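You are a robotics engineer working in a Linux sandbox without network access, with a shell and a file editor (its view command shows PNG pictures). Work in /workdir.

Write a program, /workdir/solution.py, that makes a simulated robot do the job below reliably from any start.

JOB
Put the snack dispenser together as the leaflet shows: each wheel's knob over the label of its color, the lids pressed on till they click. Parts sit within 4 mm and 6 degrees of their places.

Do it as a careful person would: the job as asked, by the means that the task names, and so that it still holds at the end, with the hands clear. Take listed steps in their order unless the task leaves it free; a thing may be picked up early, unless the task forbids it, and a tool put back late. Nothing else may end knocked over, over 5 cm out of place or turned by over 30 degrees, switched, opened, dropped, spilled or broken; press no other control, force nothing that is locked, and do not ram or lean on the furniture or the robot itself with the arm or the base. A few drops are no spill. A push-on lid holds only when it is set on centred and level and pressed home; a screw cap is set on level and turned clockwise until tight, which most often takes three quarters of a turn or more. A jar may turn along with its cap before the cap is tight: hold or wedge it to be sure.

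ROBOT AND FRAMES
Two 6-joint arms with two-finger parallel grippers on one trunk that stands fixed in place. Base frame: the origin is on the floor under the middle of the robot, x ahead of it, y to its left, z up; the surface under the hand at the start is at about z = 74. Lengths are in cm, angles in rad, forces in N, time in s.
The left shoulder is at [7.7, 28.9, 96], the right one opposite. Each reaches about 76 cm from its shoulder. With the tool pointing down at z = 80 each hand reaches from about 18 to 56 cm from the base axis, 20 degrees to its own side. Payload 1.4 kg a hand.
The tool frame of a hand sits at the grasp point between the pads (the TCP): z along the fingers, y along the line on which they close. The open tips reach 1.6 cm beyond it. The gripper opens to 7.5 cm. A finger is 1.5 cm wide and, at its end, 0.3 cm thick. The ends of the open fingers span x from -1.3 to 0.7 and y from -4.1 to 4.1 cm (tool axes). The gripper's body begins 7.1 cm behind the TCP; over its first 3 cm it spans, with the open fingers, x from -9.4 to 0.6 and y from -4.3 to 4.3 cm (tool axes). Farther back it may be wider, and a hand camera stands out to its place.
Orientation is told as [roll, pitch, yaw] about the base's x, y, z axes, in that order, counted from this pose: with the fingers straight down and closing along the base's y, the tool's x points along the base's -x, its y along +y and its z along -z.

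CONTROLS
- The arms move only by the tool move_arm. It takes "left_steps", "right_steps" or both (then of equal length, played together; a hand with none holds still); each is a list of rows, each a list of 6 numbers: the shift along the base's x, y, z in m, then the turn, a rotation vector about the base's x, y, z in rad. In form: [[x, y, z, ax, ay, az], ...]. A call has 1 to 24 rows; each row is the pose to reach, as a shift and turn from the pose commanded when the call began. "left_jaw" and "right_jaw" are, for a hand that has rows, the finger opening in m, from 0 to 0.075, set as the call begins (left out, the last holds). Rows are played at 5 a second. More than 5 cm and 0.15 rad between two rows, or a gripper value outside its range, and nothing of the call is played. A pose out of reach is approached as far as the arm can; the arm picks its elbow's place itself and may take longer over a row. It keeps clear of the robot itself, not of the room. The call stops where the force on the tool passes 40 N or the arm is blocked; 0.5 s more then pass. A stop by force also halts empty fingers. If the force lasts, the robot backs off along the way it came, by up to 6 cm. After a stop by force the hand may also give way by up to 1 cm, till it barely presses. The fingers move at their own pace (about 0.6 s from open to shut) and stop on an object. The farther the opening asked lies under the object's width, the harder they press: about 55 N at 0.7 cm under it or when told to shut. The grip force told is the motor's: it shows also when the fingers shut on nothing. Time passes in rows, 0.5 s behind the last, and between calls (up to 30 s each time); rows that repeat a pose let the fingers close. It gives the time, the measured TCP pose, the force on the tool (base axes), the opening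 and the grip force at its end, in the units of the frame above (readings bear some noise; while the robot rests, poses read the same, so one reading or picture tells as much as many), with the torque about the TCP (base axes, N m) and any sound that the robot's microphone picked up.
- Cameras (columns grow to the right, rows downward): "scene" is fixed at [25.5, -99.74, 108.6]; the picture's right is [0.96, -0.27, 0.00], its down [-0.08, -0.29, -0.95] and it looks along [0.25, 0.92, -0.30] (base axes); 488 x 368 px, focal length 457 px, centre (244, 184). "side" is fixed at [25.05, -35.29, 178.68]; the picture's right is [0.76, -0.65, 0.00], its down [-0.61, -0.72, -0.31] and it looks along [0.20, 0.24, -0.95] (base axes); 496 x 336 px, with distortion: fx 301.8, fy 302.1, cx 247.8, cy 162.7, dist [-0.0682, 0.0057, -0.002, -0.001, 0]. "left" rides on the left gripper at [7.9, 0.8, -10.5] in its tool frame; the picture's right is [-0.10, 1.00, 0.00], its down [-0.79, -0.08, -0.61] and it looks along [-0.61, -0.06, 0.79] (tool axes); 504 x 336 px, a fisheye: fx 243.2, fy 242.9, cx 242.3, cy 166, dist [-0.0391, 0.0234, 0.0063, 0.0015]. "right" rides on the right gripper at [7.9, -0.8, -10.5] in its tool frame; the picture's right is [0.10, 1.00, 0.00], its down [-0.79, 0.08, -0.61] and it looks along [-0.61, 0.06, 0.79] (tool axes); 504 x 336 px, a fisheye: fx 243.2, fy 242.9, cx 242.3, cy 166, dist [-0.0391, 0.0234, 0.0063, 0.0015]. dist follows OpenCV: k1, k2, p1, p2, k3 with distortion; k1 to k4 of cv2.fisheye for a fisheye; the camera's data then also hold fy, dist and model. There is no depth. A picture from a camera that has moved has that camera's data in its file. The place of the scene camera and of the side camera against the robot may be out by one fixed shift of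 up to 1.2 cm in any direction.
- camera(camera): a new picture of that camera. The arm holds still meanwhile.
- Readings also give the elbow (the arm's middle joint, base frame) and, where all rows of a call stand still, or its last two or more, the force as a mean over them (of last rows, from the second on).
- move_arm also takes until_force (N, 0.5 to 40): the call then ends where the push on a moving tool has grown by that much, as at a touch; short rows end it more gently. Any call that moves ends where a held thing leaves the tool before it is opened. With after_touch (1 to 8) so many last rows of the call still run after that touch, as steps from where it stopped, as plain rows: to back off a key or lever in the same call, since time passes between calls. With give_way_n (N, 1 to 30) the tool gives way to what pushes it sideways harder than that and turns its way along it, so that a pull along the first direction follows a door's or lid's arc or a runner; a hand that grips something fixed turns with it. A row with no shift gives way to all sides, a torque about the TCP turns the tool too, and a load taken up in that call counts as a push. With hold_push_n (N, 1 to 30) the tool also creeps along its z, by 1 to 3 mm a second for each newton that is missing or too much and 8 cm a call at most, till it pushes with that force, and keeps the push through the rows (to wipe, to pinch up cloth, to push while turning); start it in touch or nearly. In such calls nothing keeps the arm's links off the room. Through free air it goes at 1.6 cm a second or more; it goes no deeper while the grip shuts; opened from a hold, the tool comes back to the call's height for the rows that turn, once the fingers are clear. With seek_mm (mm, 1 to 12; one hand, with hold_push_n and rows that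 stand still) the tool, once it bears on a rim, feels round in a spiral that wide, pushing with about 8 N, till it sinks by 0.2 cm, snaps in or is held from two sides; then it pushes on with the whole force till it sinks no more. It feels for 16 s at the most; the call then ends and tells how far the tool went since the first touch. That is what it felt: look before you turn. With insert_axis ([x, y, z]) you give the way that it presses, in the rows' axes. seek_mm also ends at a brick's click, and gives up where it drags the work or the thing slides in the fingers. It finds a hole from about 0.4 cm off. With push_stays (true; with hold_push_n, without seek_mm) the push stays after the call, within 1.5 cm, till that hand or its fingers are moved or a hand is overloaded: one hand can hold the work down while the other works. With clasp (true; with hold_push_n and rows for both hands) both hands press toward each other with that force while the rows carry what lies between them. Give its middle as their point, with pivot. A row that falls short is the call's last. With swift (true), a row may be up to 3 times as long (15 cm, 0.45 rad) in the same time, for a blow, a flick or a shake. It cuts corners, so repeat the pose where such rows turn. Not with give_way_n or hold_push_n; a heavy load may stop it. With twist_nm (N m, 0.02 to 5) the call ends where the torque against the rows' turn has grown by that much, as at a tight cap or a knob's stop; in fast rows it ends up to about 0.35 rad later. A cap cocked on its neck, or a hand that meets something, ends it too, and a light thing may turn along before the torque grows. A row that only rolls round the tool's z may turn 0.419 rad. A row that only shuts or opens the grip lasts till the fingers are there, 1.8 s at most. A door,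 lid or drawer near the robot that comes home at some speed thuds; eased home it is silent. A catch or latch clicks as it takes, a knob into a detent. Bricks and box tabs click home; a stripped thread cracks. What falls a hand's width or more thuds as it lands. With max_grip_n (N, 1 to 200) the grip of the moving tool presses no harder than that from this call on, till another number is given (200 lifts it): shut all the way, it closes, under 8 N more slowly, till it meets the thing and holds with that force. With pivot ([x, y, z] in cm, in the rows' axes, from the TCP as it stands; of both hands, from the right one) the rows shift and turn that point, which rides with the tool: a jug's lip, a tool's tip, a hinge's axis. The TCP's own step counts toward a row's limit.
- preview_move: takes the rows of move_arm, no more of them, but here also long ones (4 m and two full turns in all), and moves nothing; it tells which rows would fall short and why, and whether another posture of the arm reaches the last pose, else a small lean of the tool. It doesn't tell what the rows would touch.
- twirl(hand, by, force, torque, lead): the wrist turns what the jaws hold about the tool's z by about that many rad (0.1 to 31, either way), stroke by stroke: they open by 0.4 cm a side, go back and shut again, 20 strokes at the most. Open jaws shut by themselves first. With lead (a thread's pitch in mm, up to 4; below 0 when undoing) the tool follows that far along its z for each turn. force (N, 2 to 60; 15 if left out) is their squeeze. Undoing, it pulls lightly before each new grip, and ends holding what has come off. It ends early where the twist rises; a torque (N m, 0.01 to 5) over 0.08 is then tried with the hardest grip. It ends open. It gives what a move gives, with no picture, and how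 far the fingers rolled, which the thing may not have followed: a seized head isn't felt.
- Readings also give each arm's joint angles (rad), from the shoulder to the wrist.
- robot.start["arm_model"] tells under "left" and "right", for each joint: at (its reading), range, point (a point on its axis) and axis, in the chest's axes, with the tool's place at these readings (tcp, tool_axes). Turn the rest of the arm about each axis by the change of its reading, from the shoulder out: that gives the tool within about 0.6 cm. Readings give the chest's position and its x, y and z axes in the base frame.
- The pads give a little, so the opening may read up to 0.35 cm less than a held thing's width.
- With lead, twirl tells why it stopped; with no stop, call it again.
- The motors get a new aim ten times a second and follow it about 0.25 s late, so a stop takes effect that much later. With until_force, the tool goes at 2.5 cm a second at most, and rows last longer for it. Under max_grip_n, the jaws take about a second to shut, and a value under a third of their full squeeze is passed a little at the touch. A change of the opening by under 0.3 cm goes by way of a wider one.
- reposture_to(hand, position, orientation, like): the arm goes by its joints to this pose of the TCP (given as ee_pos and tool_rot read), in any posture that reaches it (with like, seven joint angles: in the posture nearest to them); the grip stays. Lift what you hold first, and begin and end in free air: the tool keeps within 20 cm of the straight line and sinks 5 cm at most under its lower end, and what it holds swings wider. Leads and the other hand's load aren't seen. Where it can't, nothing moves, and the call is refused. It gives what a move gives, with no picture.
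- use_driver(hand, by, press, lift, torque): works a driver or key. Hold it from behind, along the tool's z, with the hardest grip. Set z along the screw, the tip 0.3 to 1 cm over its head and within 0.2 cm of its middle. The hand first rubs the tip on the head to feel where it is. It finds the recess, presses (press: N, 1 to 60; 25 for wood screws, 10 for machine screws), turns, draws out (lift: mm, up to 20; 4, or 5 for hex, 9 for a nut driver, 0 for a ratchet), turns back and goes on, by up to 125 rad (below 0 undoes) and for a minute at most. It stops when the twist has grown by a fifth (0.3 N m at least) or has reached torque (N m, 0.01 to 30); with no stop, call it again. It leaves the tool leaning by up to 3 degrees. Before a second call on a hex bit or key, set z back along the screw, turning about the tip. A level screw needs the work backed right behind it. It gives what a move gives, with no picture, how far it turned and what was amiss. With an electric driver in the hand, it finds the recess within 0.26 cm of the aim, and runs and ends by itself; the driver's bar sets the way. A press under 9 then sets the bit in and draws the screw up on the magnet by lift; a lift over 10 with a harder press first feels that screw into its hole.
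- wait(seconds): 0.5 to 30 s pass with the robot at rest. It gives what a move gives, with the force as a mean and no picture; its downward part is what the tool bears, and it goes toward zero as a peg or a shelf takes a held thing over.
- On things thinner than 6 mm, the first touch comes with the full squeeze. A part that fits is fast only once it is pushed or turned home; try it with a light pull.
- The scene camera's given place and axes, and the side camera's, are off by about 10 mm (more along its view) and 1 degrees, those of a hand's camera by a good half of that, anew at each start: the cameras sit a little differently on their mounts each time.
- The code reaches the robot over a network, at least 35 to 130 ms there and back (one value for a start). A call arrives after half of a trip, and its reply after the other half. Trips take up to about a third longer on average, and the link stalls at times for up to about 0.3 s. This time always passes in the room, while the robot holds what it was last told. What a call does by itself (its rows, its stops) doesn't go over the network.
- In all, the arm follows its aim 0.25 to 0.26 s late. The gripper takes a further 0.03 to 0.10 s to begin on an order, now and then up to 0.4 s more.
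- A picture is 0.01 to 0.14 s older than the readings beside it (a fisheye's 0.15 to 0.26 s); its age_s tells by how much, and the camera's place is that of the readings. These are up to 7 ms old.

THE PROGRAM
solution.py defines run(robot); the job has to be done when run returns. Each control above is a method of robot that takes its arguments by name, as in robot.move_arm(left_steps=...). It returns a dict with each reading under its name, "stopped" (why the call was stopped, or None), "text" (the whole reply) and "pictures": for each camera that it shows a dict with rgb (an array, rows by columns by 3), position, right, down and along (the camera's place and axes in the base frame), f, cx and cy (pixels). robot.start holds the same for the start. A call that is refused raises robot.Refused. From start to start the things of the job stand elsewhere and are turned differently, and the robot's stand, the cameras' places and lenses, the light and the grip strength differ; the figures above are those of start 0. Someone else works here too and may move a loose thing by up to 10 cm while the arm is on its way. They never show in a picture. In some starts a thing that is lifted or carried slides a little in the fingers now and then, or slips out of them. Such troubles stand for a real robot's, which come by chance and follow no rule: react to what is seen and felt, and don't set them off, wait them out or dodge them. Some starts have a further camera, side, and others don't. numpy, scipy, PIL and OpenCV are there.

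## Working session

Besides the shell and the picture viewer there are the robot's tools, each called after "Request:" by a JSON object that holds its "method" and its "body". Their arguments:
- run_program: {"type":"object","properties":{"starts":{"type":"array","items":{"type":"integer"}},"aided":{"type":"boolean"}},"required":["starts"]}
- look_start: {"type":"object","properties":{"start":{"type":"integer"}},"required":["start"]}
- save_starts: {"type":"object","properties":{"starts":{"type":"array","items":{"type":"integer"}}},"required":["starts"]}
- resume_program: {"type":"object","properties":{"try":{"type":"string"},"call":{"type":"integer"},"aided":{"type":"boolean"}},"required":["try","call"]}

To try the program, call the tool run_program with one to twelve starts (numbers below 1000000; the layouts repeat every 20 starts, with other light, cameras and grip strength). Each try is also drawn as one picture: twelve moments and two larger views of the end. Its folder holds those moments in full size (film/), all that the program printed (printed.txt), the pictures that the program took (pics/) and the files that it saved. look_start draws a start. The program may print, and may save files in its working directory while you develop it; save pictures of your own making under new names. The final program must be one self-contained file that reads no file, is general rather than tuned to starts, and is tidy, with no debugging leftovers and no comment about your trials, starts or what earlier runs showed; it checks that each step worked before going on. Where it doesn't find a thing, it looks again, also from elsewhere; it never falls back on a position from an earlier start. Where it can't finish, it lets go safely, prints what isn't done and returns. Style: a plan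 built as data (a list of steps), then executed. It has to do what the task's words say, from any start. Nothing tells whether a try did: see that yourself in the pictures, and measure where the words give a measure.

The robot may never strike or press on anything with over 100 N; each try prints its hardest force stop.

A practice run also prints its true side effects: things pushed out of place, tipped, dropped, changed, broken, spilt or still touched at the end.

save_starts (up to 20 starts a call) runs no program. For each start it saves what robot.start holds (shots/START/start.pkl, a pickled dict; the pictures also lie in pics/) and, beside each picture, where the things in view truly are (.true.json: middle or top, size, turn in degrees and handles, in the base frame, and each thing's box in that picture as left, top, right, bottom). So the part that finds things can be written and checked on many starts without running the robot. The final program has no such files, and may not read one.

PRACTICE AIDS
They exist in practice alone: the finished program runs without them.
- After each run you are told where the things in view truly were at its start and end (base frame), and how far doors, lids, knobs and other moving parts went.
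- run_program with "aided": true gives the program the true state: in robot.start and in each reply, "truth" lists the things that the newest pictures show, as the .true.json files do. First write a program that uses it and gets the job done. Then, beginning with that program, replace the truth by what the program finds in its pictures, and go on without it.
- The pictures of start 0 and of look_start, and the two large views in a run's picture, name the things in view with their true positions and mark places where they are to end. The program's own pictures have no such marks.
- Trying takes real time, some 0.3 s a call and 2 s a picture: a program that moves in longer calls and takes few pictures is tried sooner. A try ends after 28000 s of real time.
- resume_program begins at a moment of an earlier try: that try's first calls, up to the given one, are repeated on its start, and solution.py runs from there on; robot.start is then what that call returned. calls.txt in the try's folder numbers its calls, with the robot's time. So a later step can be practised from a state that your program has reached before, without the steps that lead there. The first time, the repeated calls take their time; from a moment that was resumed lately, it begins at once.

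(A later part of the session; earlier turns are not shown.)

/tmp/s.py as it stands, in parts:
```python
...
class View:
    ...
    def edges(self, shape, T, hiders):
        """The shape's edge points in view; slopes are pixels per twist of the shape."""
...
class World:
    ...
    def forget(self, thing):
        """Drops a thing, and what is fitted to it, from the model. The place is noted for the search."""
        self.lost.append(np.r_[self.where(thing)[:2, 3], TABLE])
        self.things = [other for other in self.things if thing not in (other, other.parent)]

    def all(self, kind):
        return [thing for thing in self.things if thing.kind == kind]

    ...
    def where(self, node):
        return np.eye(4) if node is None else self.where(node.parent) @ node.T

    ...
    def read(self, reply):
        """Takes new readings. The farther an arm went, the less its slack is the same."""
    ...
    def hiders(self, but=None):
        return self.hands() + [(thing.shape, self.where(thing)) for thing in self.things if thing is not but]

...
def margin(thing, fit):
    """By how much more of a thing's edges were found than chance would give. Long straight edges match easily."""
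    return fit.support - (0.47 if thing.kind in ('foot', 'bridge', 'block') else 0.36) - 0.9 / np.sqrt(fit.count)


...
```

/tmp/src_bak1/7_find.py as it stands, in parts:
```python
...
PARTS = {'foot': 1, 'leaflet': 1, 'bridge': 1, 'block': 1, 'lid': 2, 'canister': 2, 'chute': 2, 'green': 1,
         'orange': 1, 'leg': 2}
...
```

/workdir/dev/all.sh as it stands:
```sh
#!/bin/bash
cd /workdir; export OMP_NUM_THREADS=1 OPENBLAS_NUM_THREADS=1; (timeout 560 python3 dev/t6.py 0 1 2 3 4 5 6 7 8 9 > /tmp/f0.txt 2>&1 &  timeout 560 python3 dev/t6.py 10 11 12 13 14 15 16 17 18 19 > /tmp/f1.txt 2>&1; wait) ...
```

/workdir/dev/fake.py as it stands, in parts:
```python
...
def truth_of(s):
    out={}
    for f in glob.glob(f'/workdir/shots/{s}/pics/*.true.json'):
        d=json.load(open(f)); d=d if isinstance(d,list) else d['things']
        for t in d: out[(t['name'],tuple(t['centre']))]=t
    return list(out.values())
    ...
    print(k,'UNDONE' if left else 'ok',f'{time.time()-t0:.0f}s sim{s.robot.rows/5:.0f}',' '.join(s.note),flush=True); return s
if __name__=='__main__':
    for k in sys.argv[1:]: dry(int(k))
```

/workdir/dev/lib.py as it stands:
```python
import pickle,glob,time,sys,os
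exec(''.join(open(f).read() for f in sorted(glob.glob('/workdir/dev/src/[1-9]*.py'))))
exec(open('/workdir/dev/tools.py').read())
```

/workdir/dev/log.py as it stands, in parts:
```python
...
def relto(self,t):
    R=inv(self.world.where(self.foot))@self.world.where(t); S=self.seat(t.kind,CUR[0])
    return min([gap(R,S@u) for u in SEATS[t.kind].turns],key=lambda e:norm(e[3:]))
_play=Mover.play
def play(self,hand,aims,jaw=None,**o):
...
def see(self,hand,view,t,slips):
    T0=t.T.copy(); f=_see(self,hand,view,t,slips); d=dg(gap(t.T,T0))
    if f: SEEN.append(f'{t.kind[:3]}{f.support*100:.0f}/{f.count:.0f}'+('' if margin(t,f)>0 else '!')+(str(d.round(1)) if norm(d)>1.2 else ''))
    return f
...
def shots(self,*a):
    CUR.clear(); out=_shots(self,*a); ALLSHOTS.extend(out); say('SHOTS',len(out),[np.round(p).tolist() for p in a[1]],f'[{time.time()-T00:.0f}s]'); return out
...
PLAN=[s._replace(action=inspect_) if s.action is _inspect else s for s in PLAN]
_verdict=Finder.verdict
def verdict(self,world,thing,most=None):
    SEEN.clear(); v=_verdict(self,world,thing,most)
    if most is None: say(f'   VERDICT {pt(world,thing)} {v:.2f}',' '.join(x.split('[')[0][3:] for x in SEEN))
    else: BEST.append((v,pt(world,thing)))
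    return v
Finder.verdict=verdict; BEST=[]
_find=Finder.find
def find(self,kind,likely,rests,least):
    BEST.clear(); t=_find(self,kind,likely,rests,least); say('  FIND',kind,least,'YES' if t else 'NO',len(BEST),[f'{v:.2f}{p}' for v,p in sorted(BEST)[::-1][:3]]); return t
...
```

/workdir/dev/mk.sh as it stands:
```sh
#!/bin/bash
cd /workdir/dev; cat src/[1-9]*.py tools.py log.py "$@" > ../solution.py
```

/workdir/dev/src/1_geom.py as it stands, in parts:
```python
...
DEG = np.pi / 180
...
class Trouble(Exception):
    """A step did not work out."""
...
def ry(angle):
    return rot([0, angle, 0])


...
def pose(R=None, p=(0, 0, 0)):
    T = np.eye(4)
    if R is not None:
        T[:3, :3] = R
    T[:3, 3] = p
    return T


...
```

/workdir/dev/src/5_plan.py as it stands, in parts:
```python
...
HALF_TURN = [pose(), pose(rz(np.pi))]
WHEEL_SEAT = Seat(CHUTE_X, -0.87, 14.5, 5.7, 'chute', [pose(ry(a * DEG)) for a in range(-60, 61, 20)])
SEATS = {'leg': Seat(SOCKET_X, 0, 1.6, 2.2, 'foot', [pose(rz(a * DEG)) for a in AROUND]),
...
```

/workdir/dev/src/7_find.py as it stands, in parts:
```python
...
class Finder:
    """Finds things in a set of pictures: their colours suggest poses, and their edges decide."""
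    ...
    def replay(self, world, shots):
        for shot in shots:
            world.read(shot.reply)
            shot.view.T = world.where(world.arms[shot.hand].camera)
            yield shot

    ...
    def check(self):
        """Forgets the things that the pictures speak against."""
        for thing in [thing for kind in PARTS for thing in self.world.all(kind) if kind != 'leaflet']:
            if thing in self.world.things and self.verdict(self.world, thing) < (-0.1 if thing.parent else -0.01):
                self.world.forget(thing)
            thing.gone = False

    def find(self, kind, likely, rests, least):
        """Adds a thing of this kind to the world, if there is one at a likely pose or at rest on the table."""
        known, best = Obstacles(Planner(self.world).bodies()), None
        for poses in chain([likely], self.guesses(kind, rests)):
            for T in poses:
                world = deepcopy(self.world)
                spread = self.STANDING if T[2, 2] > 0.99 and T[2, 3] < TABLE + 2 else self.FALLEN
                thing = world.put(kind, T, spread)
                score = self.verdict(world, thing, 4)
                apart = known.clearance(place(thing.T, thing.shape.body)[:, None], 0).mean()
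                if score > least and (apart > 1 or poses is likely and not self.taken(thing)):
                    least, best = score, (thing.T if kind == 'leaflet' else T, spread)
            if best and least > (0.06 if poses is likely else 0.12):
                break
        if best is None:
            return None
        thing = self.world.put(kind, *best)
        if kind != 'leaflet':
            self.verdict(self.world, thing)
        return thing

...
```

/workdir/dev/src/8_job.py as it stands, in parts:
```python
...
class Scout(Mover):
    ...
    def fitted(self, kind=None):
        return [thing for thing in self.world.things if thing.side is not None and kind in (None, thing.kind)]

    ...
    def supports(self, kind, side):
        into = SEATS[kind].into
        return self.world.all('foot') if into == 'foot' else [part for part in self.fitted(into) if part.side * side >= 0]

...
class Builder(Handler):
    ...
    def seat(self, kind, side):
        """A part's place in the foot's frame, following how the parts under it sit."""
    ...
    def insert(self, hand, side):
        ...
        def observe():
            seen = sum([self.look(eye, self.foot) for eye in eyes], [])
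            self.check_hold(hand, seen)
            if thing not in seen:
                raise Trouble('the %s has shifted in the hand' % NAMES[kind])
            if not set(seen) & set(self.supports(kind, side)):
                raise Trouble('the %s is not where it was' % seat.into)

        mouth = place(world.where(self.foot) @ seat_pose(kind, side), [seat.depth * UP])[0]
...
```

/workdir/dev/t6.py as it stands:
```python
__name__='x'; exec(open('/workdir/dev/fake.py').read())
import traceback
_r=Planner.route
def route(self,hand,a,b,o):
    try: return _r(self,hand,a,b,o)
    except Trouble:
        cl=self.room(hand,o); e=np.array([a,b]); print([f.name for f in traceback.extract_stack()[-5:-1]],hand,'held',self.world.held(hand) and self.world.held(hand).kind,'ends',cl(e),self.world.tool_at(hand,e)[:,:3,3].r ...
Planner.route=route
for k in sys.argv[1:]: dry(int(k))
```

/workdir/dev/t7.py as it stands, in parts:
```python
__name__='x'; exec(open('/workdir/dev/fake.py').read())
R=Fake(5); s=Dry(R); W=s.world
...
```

```bash
cd /workdir/runs; grep -vE "^   t[0-9]|LOOK|REL|VERDICT" 023_start205/log.txt | cut -c1-260 | head -70
```

```text
SHOTS 12 [] [36s]
  FIND foot 0.09 YES 9 ['0.14foo(46,-0,-87)', '0.14foo(46,-1,-87)', '0.13foo(46,-2,-88)']
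  FIND leaflet 0.09 YES 22 ['0.31lea(73,-12,-99)', '0.31lea(74,-12,-99)', '0.24lea(74,-11,-98)']
  FIND block 0.09 YES 11 ['0.16blo(50,-23,119)', '0.16blo(50,-23,-61)', '0.16blo(50,-23,-60)']
  FIND leg 0.09 YES 4 ['0.10leg(48,-20,120)', '0.08leg(52,-26,120)', '-0.08leg(46,-11,-87)']
  FIND leg 0.09 NO 100 ['0.10leg(48,-20,120)', '0.08leg(52,-26,120)', '-0.04leg(54,29,-90)']
  FIND bridge 0.09 YES 3 ['0.25bri(32,-5,87)', '0.25bri(32,-5,-93)', '0.25bri(32,-6,-93)']
  FIND chute 0.09 YES 24 ['0.24chu(55,26,147)', '0.24chu(55,26,-33)', '0.24chu(55,26,-33)']
  FIND chute 0.09 YES 24 ['0.24chu(34,39,14)', '0.24chu(34,39,-165)', '0.24chu(34,39,-166)']
  FIND orange 0.09 YES 24 ['0.14ora(61,16,139)', '0.14ora(61,16,140)', '0.14ora(61,16,140)']
  FIND green 0.09 YES 24 ['0.10gre(31,14,126)', '0.10gre(31,14,127)', '0.10gre(31,14,126)']
  FIND canister 0.09 YES 24 ['0.19can(66,33,-169)', '0.19can(66,33,-169)', '0.19can(66,33,11)']
  FIND canister 0.09 YES 24 ['0.19can(43,30,112)', '0.19can(43,30,112)', '0.18can(43,30,-68)']
  FIND lid 0.09 YES 24 ['0.24lid(38,-42,-157)', '0.24lid(38,-42,23)', '0.24lid(38,-42,-157)']
  FIND lid 0.09 YES 24 ['0.24lid(35,-25,44)', '0.23lid(35,-25,44)', '0.23lid(35,-25,-136)']
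  FIND leg 0.04 YES 4 ['0.10leg(49,-20,120)', '0.08leg(52,-26,120)', '-0.08leg(46,-11,-87)']
SURVEY pics 1-12 foo(46,-0,-87) lea(73,-12,-99) blo(51,-23,119) leg(49,-20,120) bri(32,-5,87) chu(55,27,147) chu(34,40,14) ora(61,16,139) gre(31,14,127) can(66,33,-169) can(43,31,112) lid(39,-42,-157) lid(35,-25,44) leg(52,-26,119) {'orange': -1, 'green': 1} [
TABLE [24, 24, 24] [-63.  58.]
GRIP leg(49,-20,120) right z[-0.13 -0.48 -0.87] p[0. 0. 7.] w2.0 [70s #38]
INSERT leg right -1 [89s #54]
GRIP leg(52,-26,117) right z[-0.17 -0.3  -0.94] p[0. 0. 7.] w2.0 [113s #81]
INSERT leg right 1 [126s #99]
GRIP bri(32,-5,87) left z[-0.5   0.   -0.87] p[ 0.48 -0.    2.04] w5.6 [150s #126]
INSERT bridge left 0 [162s #142]
TROUBLE the leg is not where it was ['fit_all', 'fit', 'g', 'insert', 'observe'] #153
SET_DOWN bridge left [33.63 -5.9 ] 93 [177s #154]
SHOTS 12 [] [214s]
SURVEY pics 45-56 foo(46,-0,-87) lea(73,-12,-99) blo(50,-23,119) leg(45,11,153 s-1) bri(34,-6,93) chu(55,27,147) chu(34,40,15) ora(61,16,139) gre(31,14,127) can(66,34,-169) can(43,31,112) lid(39,-42,-157) lid(35,-25,44) leg(46,-11,138 s1) {'orange': -1, 'green
TABLE [24, 24, 24] [-63.  58.]
GRIP bri(34,-6,93) right z[ 0.5   0.   -0.87] p[-0.48  0.    2.04] w5.6 [217s #202]
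INSERT bridge right 0 [230s #217]
TROUBLE the leg is not where it was ['fit_all', 'fit', 'g', 'insert', 'observe'] #223
SET_DOWN bridge right [32.3  -5.73] 93 [242s #224]
SHOTS 12 [] [281s]
SURVEY pics 65-76 foo(46,-0,-87) lea(73,-12,-99) blo(50,-23,119) leg(45,11,153 s-1) bri(32,-6,93) chu(55,27,147) chu(34,40,14) ora(61,16,139) gre(31,14,127) can(66,34,-169) can(43,31,112) lid(39,-42,-157) lid(35,-25,44) leg(46,-11,138 s1) {'orange': -1, 'green
TABLE [24, 24, 24] [-63.  58.]
GRIP bri(32,-6,93) right z[ 0.5   0.   -0.87] p[-0.48  0.    2.04] w5.6 [284s #272]
INSERT bridge right 0 [296s #286]
GRIP chu(34,40,15) left z[ 0.    0.64 -0.77] p[0.  0.  7.2] w5.6 [323s #313]
INSERT chute left 1 [339s #333]
GRIP chu(55,27,147) left z[-0.   -0.34 -0.94] p[0.  0.  7.2] w5.6 [369s #359]
INSERT chute left -1 [383s #378]
GRIP ora(61,16,139) left z[-0.18 -0.5  -0.85] p[ 0.18 -2.64  0.86] w2.5 [411s #404]
SET_DOWN orange left [31.25 -5.04] -5 [425s #420]
GRIP ora(31,-5,-6) right z[-0.17  0.6  -0.78] p[ 0.18 -3.99  0.83] w2.5 [442s #430]
INSERT orange right -1 [462s #446]
GRIP gre(31,14,127) left z[ 0.   -0.26 -0.97] p[-0.   -2.94  0.77] w2.5 [518s #479]
SET_DOWN green left [32.62 24.09] 0 [543s #493]
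GRIP gre(33,24,-0) right z[ 0.   0.6 -0.8] p[-0.   -3.83  0.64] w2.5 [565s #505]
INSERT green right 1 [587s #521]
GRIP can(43,31,113) left z[-0.77  0.   -0.64] p[0. 0. 9.] w5.86 [643s #555]
INSERT canister left 1 [674s #574]
GRIP can(66,34,-169) left z[-0.77  0.   -0.64] p[0. 0. 9.] w5.86 [778s #609]
INSERT canister left -1 [816s #626]
GRIP lid(39,-42,-157) right z[-0.32  0.56 -0.77] p[ 0.22 -0.38  2.93] w2.1 [887s #659]
INSERT lid right -1 [913s #676]
GRIP lid(35,-25,44) right z[ 0.32 -0.56 -0.77] p[-0.22  0.38  2.93] w2.1 [966s #703]
INSERT lid right 1 [1000s #720]
SHOTS 6 [[46.0, -0.0, 90.0]] [1090s]
INSPECT pics 188-193 foo(46,-0,-87) lea(73,-12,-99) blo(50,-23,119) leg(45,11,153 s-1) bri(46,-0,93 s0) chu(45,5,93 s-1) chu(46,-5,-87 s1) ora(44,5,-88 s-1) gre(45,-5,-86 s1) can(45,5,93 s-1) can(46,-5,92 s1) lid(45,5,-87 s-1) lid(46,-5,93 s1) leg(46,-11,138 s
FITTED [('leg', -1, [0.2, 0.3, 0.4, 0.2, 0.1, -0.1]), ('bridge', 0, [0.0, 0.2, 0.3, 0.2, 0.1, -0.0]), ('chute', -1, [0.0, 0.2, 0.7, 1.4, 0.4, -0.5]), ('chute', 1, [-0.2, 0.9, 1.4, 0.3, -0.5, -0.6]), ('orange', -1, [-0.3, -1.9, 1.2, 1.1, 0.4, -0.5]), ('green', 
```

```bash
cd /workdir/runs; awk '/^INSERT bridge/{p=1} /^SET_DOWN|^GRIP/{p=0} p' 023_start205/log.txt | grep -E "LOOK|REL|INSERT" | cut -c1-200 | head -30; echo; grep -E -B6 -A14 "TROUBLE" 023_start209/log.txt | grep -v "^   t" | cut -c1-220 | head -50
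```

```text
INSERT bridge left 0 [162s #142]
  LOOK 39 l observe bri61/148 
    REL l -93 [-3.3  1.5 44.6  0.7 -0.2  0.2] 
  LOOK 40 r observe foo83/49 can51/118 can51/25! chu63/68 gre62/40 ora59/29 leg67/30 bri73/124 
    REL r 96 [-2.6  3.1 44.1  0.5 -0.1  0.3] 
  LOOK 41 l observe foo86/23 bri63/148 
    REL l -94 [ 3.1 -2.4 28.4 -0.1 -0.  -0.1] 
  LOOK 42 r observe foo81/35 can53/118 can56/50 chu63/68 gre64/40 ora58/29 leg53/16! bri74/129 
    REL r 97 [ 2.6 -1.4 28.3 -0.4 -0.   0. ] 
INSERT bridge right 0 [230s #217]
  LOOK 61 r observe can55/111 can55/14! chu64/26 chu50/32! gre65/52 ora66/40 bri66/148 
    REL r 96 [-2.3  0.5 39.3  0.   0.4  0.5] 
  LOOK 62 l observe foo78/47 blo76/32 lid63/21 leg45/26! bri74/144 
    REL l -97 [-2.9  0.3 38.9  0.   0.3  0.4] 
INSERT bridge right 0 [296s #286]
  LOOK 81 r observe can56/104 can44/16! chu55/24 chu50/35! gre65/51 ora67/40 bri65/149 
    REL r 96 [ 1.8  0.2 38.4  0.1  0.1 -0.2] 
  LOOK 82 l observe foo78/44 blo77/31 lid63/25 leg58/27 bri75/142 
    REL l -96 [ 1.  -0.2 38.4  0.  -0.  -0.2] 
  LOOK 83 r observe can55/97 can52/44 chu52/18! chu60/40 gre68/54 ora65/40 bri66/148 
    REL r 96 [ 1.  -0.4 28.7 -0.5 -0.2 -0.2] 
  LOOK 84 l observe foo83/36 blo76/29 lid74/25 leg63/16 bri76/144 
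    REL l -96 [ 0.9 -0.2 28.6 -0.5 -0.2 -0.2] 
  LOOK 85 r insert bri65/141 
    REL r 96 [-0.3 -0.4 -1.5 -0.6 -0.  -0.1] 
  LOOK 86 r insert foo84/31 bri77/165 can55/51 can52/80 chu64/32 chu62/66 gre71/53 ora64/38 
  LOOK 87 l insert foo81/23 bri78/151 blo73/28 lid67/30 lid69/42 

  LOOK 25 l place_foot bri85/13 blo76/31 lid50/20! chu70/19 chu71/52 gre17/53! ora53/38 leg67/15 foo71/304 ['GONE green']
  LOOK 26 l rest foo71/318 bri85/47 blo73/36 lid56/65 can48/58! chu72/21 chu69/79 gre20/49! ora58/36 leg76/16 leg83/12 ['GONE green']
GRIP leg(54,-11,-62) right z[ 0.13  0.48 -0.87] p[0. 0. 7.] w2.0 [126s #94]
TROUBLE a thing is not where it was ['fit_all', 'fit', 'lift', 'g', 'grip'] #94
--
   VERDICT gre(45,0,-40 s1) -0.12 55/28 60/25 25/13! 30/14!
FORGET gre(45,0,-40 s1) by check [929s #708]
   VERDICT can(38,7,-42 s-1) 0.16 69/241 68/256 61/176 54/123
   VERDICT can(45,1,-40 s1) 0.12 57/169 58/152 59/157 57/143
   VERDICT lid(45,1,141 s1) 0.02 62/22 58/16! 62/14 62/15
   VERDICT lid(38,7,140 s-1) 0.07 62/64 65/64 56/34 53/27!
TROUBLE not in place: green wheel ['run', 'run', 'execute', 'inspect_', 'inspect'] #708
INSPECT pics 166-171 foo(42,4,-40) lea(85,20,-89) blo(55,-14,-62) leg(33,11,-25 s-1) leg(50,-3,-39 s1) bri(42,4,-40 s0) chu(38,7,-41 s-1) chu(45,1,140 s1) ora(37,6,-43 s-1) can(38,7,-42 s-1) can(45,1,-40 s1) lid(45,1,141
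FITTED [('leg', -1, [-0.3, 0.2, 0.6, 0.4, 0.2, -0.0]), ('leg', 1, [-0.7, 0.1, 0.9, 0.8, -0.0, 0.7]), ('bridge', 0, [-0.0, -0.5, 0.5, -0.2, 0.1, -0.1]), ('chute', -1, [0.2, -0.7, 1.9, 0.2, 0.7, -0.5]), ('chute', 1, [0.2, 
```

```bash
cd /workdir; python3 - <<'E'
exec(open('/workdir/dev/fake.py').read().replace("__name__=='__main__'","0"))
for k in (0,1,2):
    for t in truth_of(k):
        if 'wheel' in t['name']: print(t)
E
ls v | head -80 | tr '\n' ' '
```

```text
{'name': 'orange paddle wheel', 'centre': [33.9, 18.9, 75.6], 'size': [3.2, 7.5, 3.2], 'yaw': 101.0, 'tilt': 0, 'foot_top_z': [74.0, 77.2], 'box': [280, 61, 315, 118]}
{'name': 'green paddle wheel', 'centre': [32.9, 9.6, 75.9], 'size': [4.2, 7.5, 3.8], 'yaw': -92.0, 'tilt': 0, 'foot_top_z': [74.0, 77.8], 'box': [209, 59, 246, 116]}
{'name': 'orange paddle wheel', 'centre': [40.1, 11.4, 75.6], 'size': [3.2, 7.5, 3.2], 'yaw': -101.0, 'tilt': 0, 'foot_top_z': [74.0, 77.2], 'box': [246, 94, 275, 145]}
{'name': 'green paddle wheel', 'centre': [59.4, 5.1, 75.9], 'size': [4.2, 7.5, 3.8], 'yaw': 36.0, 'tilt': 0, 'foot_top_z': [74.0, 77.8], 'box': [211, 198, 235, 222]}
{'name': 'orange paddle wheel', 'centre': [36.4, 13.3, 75.6], 'size': [3.2, 7.5, 3.2], 'yaw': -87.0, 'tilt': 0, 'foot_top_z': [74.0, 77.2], 'box': [198, 33, 237, 93]}
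{'name': 'green paddle wheel', 'centre': [28.0, 13.9, 75.9], 'size': [4.2, 7.5, 3.8], 'yaw': 15.0, 'tilt': 0, 'foot_top_z': [74.0, 77.8], 'box': [173, -28, 243, 24]}
a.png all_scene0.png all_scene1.png all_side0.png all_side1.png d0.png d1.png d11.png d12.png d14.png d15.png d16.png d18.png d2.png d4.png d6.png d8.png left.png right.png scene.png side.png 
```

View /workdir/runs/023_start209/film.png

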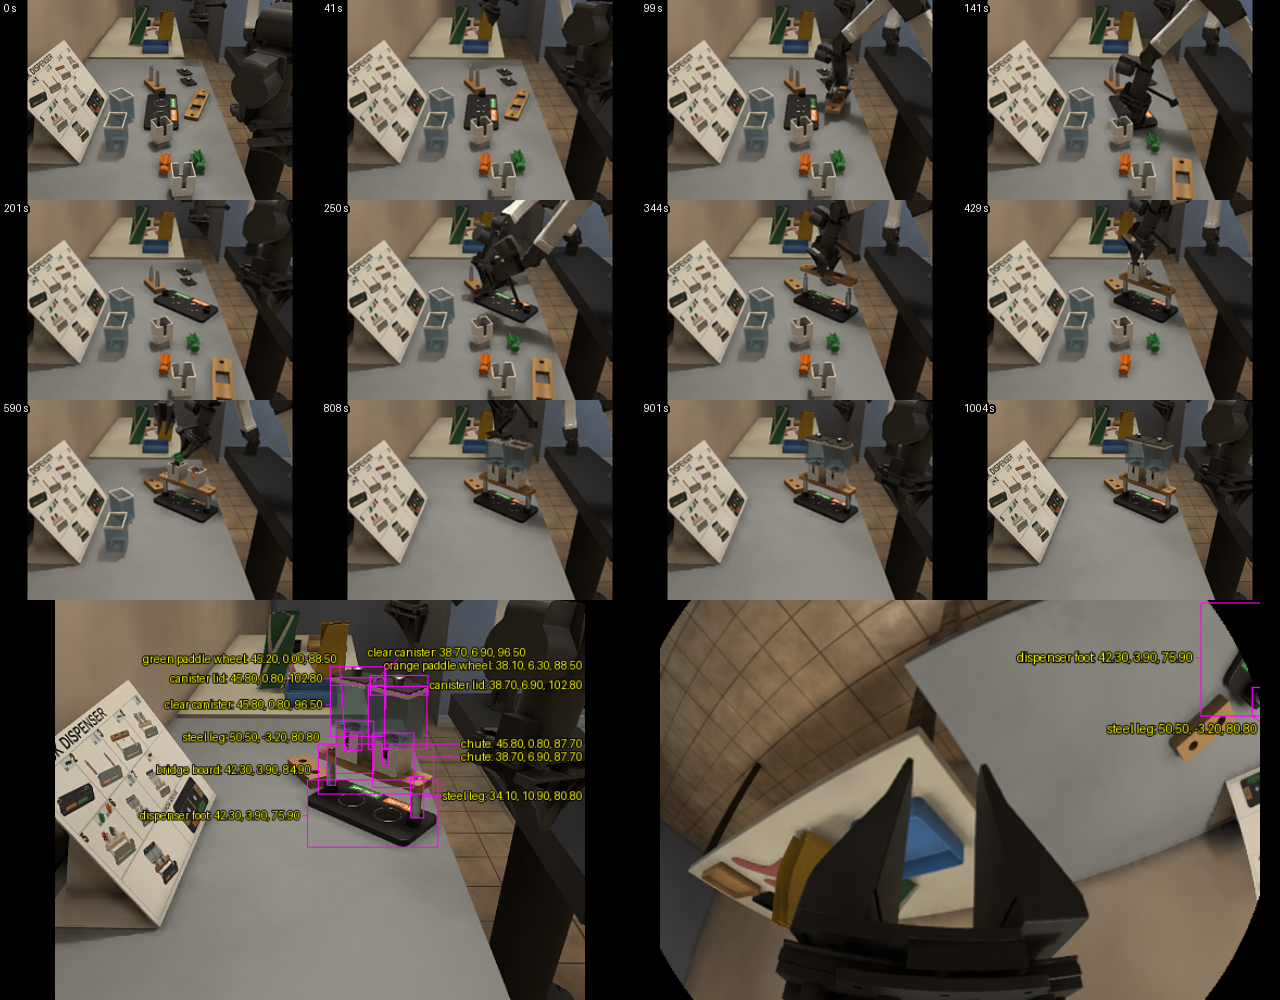

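```bash
cd /workdir/dev; cp -r src /tmp/src_bak2; python3 - <<'E'
s=open('src/5_plan.py').read()
s=s.replace("'chute', [pose(ry(a * DEG)) for a in range(-60, 61, 20)])","'chute', [pose()])")
open('src/5_plan.py','w').write(s)
E
./all.sh | sed -E 's/foo[^ ]*>//g; s/legR[0-9]+ //g; s/lid[RL][0-9]+ ?//g'
```

```text
0 ok 35s sim598 e28 briR20>T (46,-12,-135) (43,-1,175) briR20 chuL40 canL20>T chuL40 oraL20 greL12>T greL44 canL50 canL69p 
1 ok 29s sim588 e27 briR10>T (43,-14,-126) (42,-2,-176) briR30 chuL40 chuL30 oraL39 greL45x>T greR25 canL50 canR45p>T canR30 
2 ok 26s sim584 e23 briL20>T (43,-2,170) briL30 chuL40 chuL50>T chuL30 oraL15>T oraL45 greL19>T greL37 canL50 canL30 
3 ok 18s sim537 e19 (51,1,-108) (44,1,-78) briL30 chuL40 chuL10 oraL15>T oraL37 greL39 canL50 canL40 
4 ok 31s sim549 e20 briL20>T (40,5,180) legL30 briL20 chuL30 chuL10 oraL44 greL12>T greL45 canL20 canL30 (nowatch)
5 ok 19s sim515 e27 briL30 chuL40 chuL30 oraL32>T oraL37 greL15>T greR37 canL50 canL50 
6 ok 26s sim592 e33 briL20>T (48,-4,155) briL30 chuL50 chuL30 canL30>T oraL47p>T oraL38 greL32>T greL12 canL60 canL60>T canL40 
7 ok 34s sim582 e24 briR30>T (41,1,173) briR20 chuL40 chuL20 oraL15>T oraL37 greL12>T greL44 canL40 canL62p 
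8 ok 20s sim595 e28 briR20>T (44,-2,175) briR20 chuL50 chuL20 oraL49>T oraL32 greL15>T greL37 canL50 canL50>T canL30 
9 ok 17s sim605 e28 briR20>T (48,9,-111) (40,1,-81) briR20 chuL30 chuL20 oraL15>T oraL37 greL0>T greL44 canL60 canL45p>T canL30 
10 ok 19s sim565 e21 briL20>T (41,1,-174) briL20 chuL30 chuL20 oraL27>T oraL39 greL37 canL40 canL30 
11 ok 27s sim612 e27 briL20>T (42,0,-41) chuR40>T briL20 chuR30 chuL40>T chuL20 oraL15>T oraL25 greL39 canL40 canL45p>T canL20 
12 ok 30s sim543 e25 greR37>T briR30 chuR40 chuL30 canL10>T oraL47p>T oraR37 greL44 canL60 canL50 
13 ok 25s sim596 e24 canL20>T (51,4,-45) (43,-0,-85) briL30 chuL40 chuL20 oraL0>T oraL37 greL15>T greR37 canL50 canL60 
14 ok 27s sim563 e18 (47,-8,-44) (42,1,-24) briL20 chuR50 chuL30 oraL15>T oraL12 greL12>T greR37 canL40 canL40>T canL20 
15 ok 28s sim590 e23 briL20>T (36,-3,123) (39,-0,143) briL20 chuR30 chuL20 oraL39 greL44 canL45p>T canL40 canL55p>T canL20 (nowatch) 
16 ok 20s sim525 e25 chuL20>T (51,4,-37) (43,-1,-77) briR30 chuL40 chuL30 oraL23 greL44 canL50 canL60 
17 ok 15s sim491 e23 briR10 chuL50 chuL70 oraR39 greR30>T greL44 canL60 canL55p 
18 ok 21s sim574 e31 briR20>T (50,3,-111) (43,3,-81) briR30 chuL30 chuL20 oraL44 greL25>T greL37 canL40 canL40 
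19 ok 20s sim569 e24 briR20>T (40,-0,-29) briR20 chuL30 chuL20 oraL15>T oraR45 greL12 canL40 canL20 
```

```bash
cd /workdir/dev; python3 - <<'E'
s=open('src/8_job.py').read()
s=s.replace('''            if not set(seen) & set(self.supports(kind, side)):
                raise Trouble('the %s is not where it was' % seat.into)
''','''            if not set(seen) & {self.foot, *self.fitted()}:
                raise Trouble('the dispenser is not where it was')
''')
open('src/8_job.py','w').write(s)
s=open('src/7_find.py').read()
old=s[s.index("    def verdict(self"):s.index("    def find(self")]
new='''    def margins(self, world, thing, most=None):
        """Fits a thing in the pictures that show it best. Gives the margins of the first four fits."""
        clarity = [shot.view.edges(thing.shape, world.where(thing), world.hiders(thing)).weights.sum()
                   for shot in self.replay(world, self.shots)]
        slip, margins = 0.3 * world.SEATED if thing.parent else 0.1 * world.NUDGED, []
        for shot in self.replay(world, [self.shots[k] for k in np.argsort(clarity)[::-1][:most]]):
            fit = world.see(shot.hand, shot.view, thing, [slip])
            margins += [margin(thing, fit)] if fit else []
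            if len(margins) == 2 and max(margins) < -0.03:
                break
        return margins[:4]

    def check(self):
        """Forgets the things that the pictures speak against."""
        for thing in [thing for kind in PARTS for thing in self.world.all(kind) if kind != 'leaflet']:
            margins = self.margins(self.world, thing) if thing in self.world.things else []
            if margins and max(margins) < (-0.15 if thing.parent else 0.02):
                self.world.forget(thing)
            thing.gone = False

'''
s=s.replace(old,new)
s=s.replace('''                score = self.verdict(world, thing, 4)
''','''                score = np.mean([0] + self.margins(world, thing, 4))
''').replace("            self.verdict(self.world, thing)\n","            self.margins(self.world, thing)\n")
open('src/7_find.py','w').write(s)
s=open('log.py').read()
s=s.replace("_verdict=Finder.verdict","_verdict=Finder.margins").replace("v=_verdict(self,world,thing,most)","m=_verdict(self,world,thing,most); v=np.mean([0]+m)").replace("    return v\nFinder.verdict=verdict","    return m\nFinder.margins=verdict")
open('log.py','w').write(s)
E
./mk.sh; cat > tr.sh <<'E'
#!/bin/bash
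# short digest of runs
for d in /workdir/runs/$1*; do echo "== $(basename $d): $(grep -E '^(GRIP|SET_DOWN|INSERT|TROUBLE|FORGET|SURVEY)' $d/log.txt | sed -E 's/^GRIP (...)\(([^)]*)\) (.).*/\1\U\3/; s/^SET_DOWN.*/>T/; s/^INSERT.*/+/; s/^TROUBLE ([^[]*)\[.*(#[0-9]+)/<<\1\2>>/; s/^FORGET (.*) by (\w+).*/(forget \1 \2)/; s/^SURVEY.*/S/' | tr '\n' ' ' | sed 's/ >T/>T/g; s/ +/+/g')"; done
E
chmod +x tr.sh; ./tr.sh 023
```

```text
== 023_start205: S legR+ legR+ briL+ <<the leg is not where it was #153>>>T S briR+ <<the leg is not where it was #223>>>T S briR+ chuL+ chuL+ oraL>T oraR+ greL>T greR+ canL+ canL+ lidR+ lidR+ 
== 023_start209: S briL>T fooL legR <<a thing is not where it was #94>> (forget gre(40,39,-177) check) S legR+ legR+ briL+ chuL+ chuL+ oraL+ greL+ canL+ canL>T canL+ lidL+ lidR+ (forget gre(45,0,-40 s1) check) <<not in place: green wheel #708>> S 
```

Request:
{"method": "run_program", "body": {"starts": [200,201,202,203,204,206,207,208]}}

```text
start 200: the program ran to its end; ended at 1227 s after 880 calls; force stops 0; side effects: none; picture: runs/024_start200/film.png
truly, at the start (base frame, cm): dispenser foot middle [55.1, -7.0, 75.9], turned -115.0 degrees; bridge board middle [37.0, -12.7, 74.8], turned -99.0 degrees; steel leg middle [47.8, -31.0, 79.6], turned -111.0 degrees; chute middle [62.2, 19.2, 78.4], turned -62.0 degrees; orange paddle wheel middle [33.9, 18.9, 75.6], turned 101.0 degrees; clear canister middle [75.5, 11.2, 79.6], turned 46.0 degrees; steel leg middle [45.3, -37.5, 79.6], turned -111.0 degrees; chute middle [38.7, 30.7, 78.4], turned 86.0 degrees; green paddle wheel middle [32.9, 9.6, 75.9], turned -92.0 degrees; clear canister middle [51.3, 19.4, 79.6], turned 60.0 degrees; canister lid middle [35.1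, -36.3, 75.3], turned 77.0 degrees; canister lid middle [38.7, -52.8, 75.3], turned -164.0 degrees; packing block middle [46.5, -34.2, 75.3], turned -111.0 degrees
truly, at the end (base frame, cm): dispenser foot middle [43.1, 0.1, 75.9], turned -175.0 degrees; bridge board middle [43.1, 0.1, 84.9], turned -175.0 degrees; steel leg middle [32.3, -0.9, 80.8], turned 17.0 degrees; chute middle [38.4, -0.4, 87.7], turned 6.0 degrees; orange paddle wheel middle [47.6, 1.3, 88.5], turned -175.0 degrees; clear canister middle [38.5, -0.4, 96.5], turned 5.0 degrees; steel leg middle [53.9, 1.0, 80.8], turned -75.0 degrees; chute middle [47.8, 0.5, 87.7], turned 5.0 degrees; green paddle wheel middle [38.3, 0.4, 88.5], turned -174.0 degrees; clear canister middle [47.7, 0.5, 96.5], turned 6.0 degrees; canister lid middle [47.7, 0.5, 102.8], turned -174.0 degrees; canister lid middle [38.5, -0.4, 102.8], turned 6.0 degrees; packing block middle [46.4, -34.2, 75.3], turned -111.0 degrees; candy chimney middle [37.5, 76.5, 76.0], turned -90.0 degrees
Trouble: the foot is not where it was
Trouble: the leg is no longer in the hand
The dispenser is assembled.

start 201: the program did not end by itself; ended at 61 s after 40 calls; force stops 0; side effects: none; picture: runs/024_start201/film.png
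truly, at the start (base frame, cm): dispenser foot middle [52.0, -14.1, 75.9], turned -86.0 degrees; bridge board middle [34.7, -15.4, 74.8], turned 102.0 degrees; steel leg middle [42.1, -34.4, 79.6], turned -87.0 degrees; chute middle [55.2, 23.6, 78.4], turned 55.0 degrees; orange paddle wheel middle [40.1, 11.4, 75.6], turned -101.0 degrees; clear canister middle [64.6, -9.2, 79.6], turned 82.0 degrees; steel leg middle [42.5, -41.4, 79.6], turned -87.0 degrees; chute middle [50.2, 9.5, 78.4], turned 176.0 degrees; green paddle wheel middle [59.4, 5.1, 75.9], turned 36.0 degrees; clear canister middle [42.2, 24.6, 79.6], turned 170.0 degrees; canister lid middle [33.0, -40.9, 75.3], turned 71.0 degrees; canister lid middle [52.9, -35.9, 75.3], turned -35.0 degrees; packing block middle [42.3, -37.9, 75.3], turned -87.0 degrees
truly, at the end (base frame, cm): dispenser foot middle [52.0, -14.1, 75.9], turned -86.0 degrees; bridge board middle [34.7, -15.4, 74.8], turned 102.0 degrees; steel leg middle [42.1, -34.4, 79.6], turned -87.0 degrees; chute middle [55.2, 23.6, 78.4], turned 55.0 degrees; orange paddle wheel middle [40.1, 11.4, 75.6], turned -101.0 degrees; clear canister middle [64.6, -9.2, 79.6], turned 82.0 degrees; steel leg middle [42.5, -41.4, 79.6], turned -87.0 degrees; chute middle [50.2, 9.5, 78.4], turned 176.0 degrees; green paddle wheel middle [59.4, 5.1, 75.9], turned 36.0 degrees; clear canister middle [42.2, 24.6, 79.6], turned 170.0 degrees; canister lid middle [33.0, -40.9, 75.3], turned 71.0 degrees; canister lid middle [52.9, -35.9, 75.3], turned -35.0 degrees; packing block middle [42.3, -37.9, 75.3], turned -87.0 degrees; candy chimney middle [37.5, 76.5, 76.0], turned -90.0 degrees

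start 202: the program ran to its end; ended at 1043 s after 764 calls; force stops 0; side effects: none; picture: runs/024_start202/film.png
truly, at the start (base frame, cm): dispenser foot middle [52.8, -9.5, 75.9], turned -150.0 degrees; bridge board middle [29.1, -10.8, 74.8], turned -95.0 degrees; steel leg middle [46.5, -29.6, 79.6], turned -72.0 degrees; chute middle [44.4, 23.6, 78.4], turned 159.0 degrees; orange paddle wheel middle [36.4, 13.3, 75.6], turned -87.0 degrees; clear canister middle [60.3, 9.3, 79.6], turned 145.0 degrees; steel leg middle [48.7, -36.2, 79.6], turned -72.0 degrees; chute middle [71.0, 21.3, 78.4], turned 0.0 degrees; green paddle wheel middle [28.0, 13.9, 75.9], turned 15.0 degrees; clear canister middle [57.4, 32.2, 79.6], turned -104.0 degrees; canister lid middle [29.4, -30.1, 75.3], turned -11.0 degrees; canister lid middle [36.2, -54.6, 75.3], turned 105.0 degrees; packing block middle [47.6, -32.9, 75.3], turned -72.0 degrees
truly, at the end (base frame, cm): dispenser foot middle [42.7, -2.7, 75.9], turned 169.0 degrees; bridge board middle [42.8, -2.7, 84.9], turned 169.0 degrees; steel leg middle [53.4, -4.8, 80.8], turned -39.0 degrees; chute middle [47.4, -3.5, 87.7], turned 169.0 degrees; orange paddle wheel middle [47.6, -2.9, 88.5], turned 169.0 degrees; clear canister middle [47.4, -3.6, 96.5], turned 169.0 degrees; steel leg middle [32.2, -0.6, 80.8], turned 51.0 degrees; chute middle [38.1, -1.8, 87.7], turned 169.0 degrees; green paddle wheel middle [38.2, -1.1, 88.5], turned 169.0 degrees; clear canister middle [38.1, -1.8, 96.5], turned 169.0 degrees; canister lid middle [47.4, -3.6, 102.8], turned -10.0 degrees; canister lid middle [38.1, -1.8, 102.8], turned 169.0 degrees; packing block middle [47.6, -32.9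, 75.3], turned -72.0 degrees; candy chimney middle [32.5, 81.5, 76.0], turned -90.0 degrees
Trouble: the chute is not where it was
The dispenser is assembled.

start 203: the program ran to its end; ended at 919 s after 728 calls; force stops 0; side effects: none; picture: runs/024_start203/film.png
truly, at the start (base frame, cm): dispenser foot middle [53.8, 3.4, 75.9], turned -98.0 degrees; bridge board middle [28.4, -9.5, 74.8], turned -110.0 degrees; steel leg middle [47.9, -19.1, 79.6], turned -62.0 degrees; chute middle [43.1, 36.6, 78.4], turned 174.0 degrees; orange paddle wheel middle [39.5, 45.2, 75.6], turned 132.0 degrees; clear canister middle [51.0, 26.4, 79.6], turned 1.0 degrees; steel leg middle [51.2, -25.3, 79.6], turned -62.0 degrees; chute middle [23.7, 33.5, 78.4], turned 22.0 degrees; green paddle wheel middle [35.2, 19.0, 75.9], turned 176.0 degrees; clear canister middle [61.8, 39.5, 79.6], turned -18.0 degrees; canister lid middle [37.8, -40.8, 75.3], turned 74.0 degrees; canister lid middle [31.8, -29.0, 75.3], turned 176.0 degrees; packing block middle [49.5, -22.2, 75.3], turned -62.0 degrees
truly, at the end (base frame, cm): dispenser foot middle [44.3, 1.5, 75.9], turned -77.0 degrees; bridge board middle [44.3, 1.4, 84.9], turned -77.0 degrees; steel leg middle [41.9, 12.0, 80.8], turned -38.0 degrees; chute middle [45.3, -3.1, 87.7], turned 103.0 degrees; orange paddle wheel middle [42.6, 5.9, 88.5], turned -77.0 degrees; clear canister middle [45.3, -3.1, 96.5], turned -77.0 degrees; steel leg middle [46.7, -9.1, 80.8], turned -42.0 degrees; chute middle [43.3, 6.1, 87.7], turned 103.0 degrees; green paddle wheel middle [44.5, -3.3, 88.5], turned -77.0 degrees; clear canister middle [43.3, 6.1, 96.5], turned -77.0 degrees; canister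 lid middle [43.3, 6.1, 102.8], turned 103.0 degrees; canister lid middle [45.3, -3.1, 102.8], turned 103.0 degrees; packing block middle [49.5, -22.2, 75.3], turned -62.0 degrees; blue tub middle [46.5, -79.0, 76.5], turned -90.0 degrees
Trouble: the orange wheel is not where it was
The dispenser is assembled.

start 204: the program ran to its end; ended at 879 s after 668 calls; force stops 0; side effects: none; picture: runs/024_start204/film.png
truly, at the start (base frame, cm): dispenser foot middle [49.5, 5.0, 75.9], turned 180.0 degrees; bridge board middle [26.5, -4.4, 74.8], turned 78.0 degrees; steel leg middle [46.0, -6.4, 79.6], turned -91.0 degrees; chute middle [36.6, 17.6, 78.4], turned -115.0 degrees; orange paddle wheel middle [37.6, 43.5, 75.6], turned 0.0 degrees; clear canister middle [47.0, 23.2, 79.6], turned -46.0 degrees; steel leg middle [45.8, -13.4, 79.6], turned -91.0 degrees; chute middle [25.6, 22.1, 78.4], turned -85.0 degrees; green paddle wheel middle [59.4, 24.5, 75.9], turned 8.0 degrees; clear canister middle [58.7, 55.8, 79.6], turned 4.0 degrees; canister lid middle [40.1, -26.2, 75.3], turned 41.0 degrees; canister lid middle [27.9, -29.4, 75.3], turned -124.0 degrees; packing block middle [45.9, -9.9, 75.3], turned -91.0 degrees
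truly, at the end (base frame, cm): dispenser foot middle [40.7, 5.1, 75.9], turned 180.0 degrees; bridge board middle [40.8, 5.1, 84.9], turned 0.0 degrees; steel leg middle [51.5, 5.1, 80.8], turned -90.0 degrees; chute middle [36.1, 5.2, 87.7], turned -1.0 degrees; orange paddle wheel middle [45.5, 5.7, 88.5], turned 180.0 degrees; clear canister middle [36.1, 5.2, 96.5], turned -1.0 degrees; steel leg middle [29.9, 5.2, 80.8], turned -8.0 degrees; chute middle [45.5, 5.1, 87.7], turned 0.0 degrees; green paddle wheel middle [36.0, 6.2, 88.5], turned 180.0 degrees; clear canister middle [45.5, 5.1, 96.5], turned 180.0 degrees; canister lid middle [45.5, 5.1, 102.8], turned 0.0 degrees; canister lid middle [36.1, 5.2, 102.8], turned -1.0 degrees; blue tub middle [46.5, -69.0, 76.5], turned -90.0 degrees
Trouble: a thing is not where it was
The dispenser is assembled.

start 206: the program ran to its end; ended at 764 s after 547 calls; force stops 0; side effects: none; picture: runs/024_start206/film.png
truly, at the start (base frame, cm): dispenser foot middle [58.9, -8.6, 75.9], turned 155.0 degrees; bridge board middle [38.6, -7.2, 74.8], turned -91.0 degrees; steel leg middle [45.5, -27.3, 79.6], turned -97.0 degrees; chute middle [41.2, 34.5, 78.4], turned 50.0 degrees; orange paddle wheel middle [73.2, 29.0, 75.6], turned -169.0 degrees; clear canister middle [57.6, 29.8, 79.6], turned 59.0 degrees; steel leg middle [44.6, -34.3, 79.6], turned -97.0 degrees; chute middle [44.4, 24.2, 78.4], turned 52.0 degrees; green paddle wheel middle [49.8, 16.4, 75.9], turned 86.0 degrees; clear canister middle [69.5, 13.4, 79.6], turned -161.0 degrees; canister lid middle [56.6, -30.0, 75.3], turned -142.0 degrees; canister lid middle [54.9, -47.6, 75.3], turned -86.0 degrees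; packing block middle [45.1, -30.8, 75.3], turned -97.0 degrees; candy chimney middle [42.5, 81.5, 76.0], turned -90.0 degrees
truly, at the end (base frame, cm): dispenser foot middle [47.1, -0.1, 75.9], turned 144.0 degrees; bridge board middle [35.6, 13.0, 74.8], turned -120.0 degrees; steel leg middle [38.3, 6.2, 80.8], turned -49.0 degrees; chute middle [41.2, 34.5, 78.4], turned 50.0 degrees; orange paddle wheel middle [73.2, 29.0, 75.6], turned -169.0 degrees; clear canister middle [57.6, 29.8, 79.6], turned 59.0 degrees; steel leg middle [55.8, -6.5, 80.8], turned -79.0 degrees; chute middle [44.9, 25.4, 78.4], turned 58.0 degrees; green paddle wheel middle [49.8, 16.4, 75.9], turned 86.0 degrees; clear canister middle [69.5, 13.4, 79.6], turned -161.0 degrees; canister lid middle [56.6, -30.0, 75.3], turned -142.0 degrees; canister lid middle [54.9, -47.6, 75.3], turned -86.0 degrees; packing block middle [44.8, -30.8, 75.3], turned -97.0 degrees; candy chimney middle [42.5, 81.5, 76.0], turned -90.0 degrees
Trouble: the bridge is no longer in the hand
Trouble: the foot is not where it was
Trouble: no way to get at the bridge
Trouble: no way to get at the bridge
Trouble: no way to get at the bridge
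Trouble: no way to get at the bridge
Trouble: no way to get at the bridge
Trouble: no way to get at the bridge
Not done: set the bridge on the pegs; set the chutes into the bridge; fit the orange wheel over its label; fit the green wheel over its label; set the canisters on the chutes; press on the lids; check the dispenser

start 207: the program ran to its end; ended at 968 s after 741 calls; force stops 0; side effects: none; picture: runs/024_start207/film.png
truly, at the start (base frame, cm): dispenser foot middle [53.1, -1.6, 75.9], turned -177.0 degrees; bridge board middle [30.5, -14.1, 74.8], turned -86.0 degrees; steel leg middle [42.2, -29.1, 79.6], turned -99.0 degrees; chute middle [28.8, 22.8, 78.4], turned 149.0 degrees; orange paddle wheel middle [53.5, 14.2, 75.6], turned -12.0 degrees; clear canister middle [61.6, 28.0, 79.6], turned 107.0 degrees; steel leg middle [41.1, -36.0, 79.6], turned -99.0 degrees; chute middle [48.8, 29.6, 78.4], turned 73.0 degrees; green paddle wheel middle [31.3, 35.8, 75.9], turned -119.0 degrees; clear canister middle [42.8, 15.3, 79.6], turned 66.0 degrees; canister lid middle [56.2, -18.2, 75.3], turned -77.0 degrees; canister lid middle [30.2, -38.8, 75.3], turned -157.0 degrees; packing block middle [41.7, -32.5, 75.3], turned -99.0 degrees
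truly, at the end (base frame, cm): dispenser foot middle [41.4, -2.0, 75.9], turned -178.0 degrees; bridge board middle [41.5, -2.0, 84.9], turned -178.0 degrees; steel leg middle [30.7, -2.5, 80.8], turned -153.0 degrees; chute middle [36.8, -2.2, 87.7], turned 3.0 degrees; orange paddle wheel middle [46.1, -0.8, 88.5], turned -178.0 degrees; clear canister middle [36.7, -2.2, 96.5], turned 3.0 degrees; steel leg middle [52.3, -1.6, 80.8], turned -69.0 degrees; chute middle [46.2, -1.8, 87.7], turned 2.0 degrees; green paddle wheel middle [36.7, -1.6, 88.5], turned -177.0 degrees; clear canister middle [46.2, -1.8, 96.5], turned -179.0 degrees; canister lid middle [36.7, -2.2, 102.8], turned 3.0 degrees; canister lid middle [46.2, -1.8, 102.8], turned 1.0 degrees; packing block middle [41.7, -32.5, 75.3], turned -99.0 degrees; candy chimney middle [32.5, 81.5, 76.0], turned -90.0 degrees
Trouble: the orange wheel is not where it was
The dispenser is assembled.

start 208: the program ran to its end; ended at 971 s after 746 calls; force stops 0; side effects: none; picture: runs/024_start208/film.png
truly, at the start (base frame, cm): dispenser foot middle [55.7, 3.2, 75.9], turned -165.0 degrees; bridge board middle [33.1, -11.9, 74.8], turned 95.0 degrees; steel leg middle [47.1, -20.2, 79.6], turned -118.0 degrees; chute middle [32.2, 36.6, 78.4], turned 0.0 degrees; orange paddle wheel middle [70.0, 32.2, 75.6], turned 92.0 degrees; clear canister middle [66.5, 22.7, 79.6], turned 155.0 degrees; steel leg middle [43.8, -26.4, 79.6], turned -118.0 degrees; chute middle [50.8, 23.9, 78.4], turned 118.0 degrees; green paddle wheel middle [41.5, 17.7, 75.9], turned 79.0 degrees; clear canister middle [43.8, 37.1, 79.6], turned -7.0 degrees; canister lid middle [60.2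, -27.7, 75.3], turned -24.0 degrees; canister lid middle [51.9, -44.2, 75.3], turned 71.0 degrees; packing block middle [45.5, -23.3, 75.3], turned -118.0 degrees
truly, at the end (base frame, cm): dispenser foot middle [44.2, -2.2, 75.9], turned 177.0 degrees; bridge board middle [44.2, -2.2, 84.9], turned -4.0 degrees; steel leg middle [33.4, -1.5, 80.8], turned -46.0 degrees; chute middle [39.5, -1.9, 87.7], turned 175.0 degrees; orange paddle wheel middle [48.9, -1.6, 88.5], turned 177.0 degrees; clear canister middle [39.5, -1.8, 96.5], turned 175.0 degrees; steel leg middle [55.0, -2.8, 80.8], turned -78.0 degrees; chute middle [48.9, -2.5, 87.7], turned -3.0 degrees; green paddle wheel middle [39.6, -0.9, 88.5], turned 175.0 degrees; clear canister middle [48.9, -2.5, 96.5], turned -3.0 degrees; canister lid middle [39.5, -1.8, 102.8], turned -5.0 degrees; canister lid middle [48.9, -2.5, 102.8], turned 177.0 degrees; packing block middle [45.4, -23.3, 75.3], turned -118.0 degrees
The dispenser is assembled.
```

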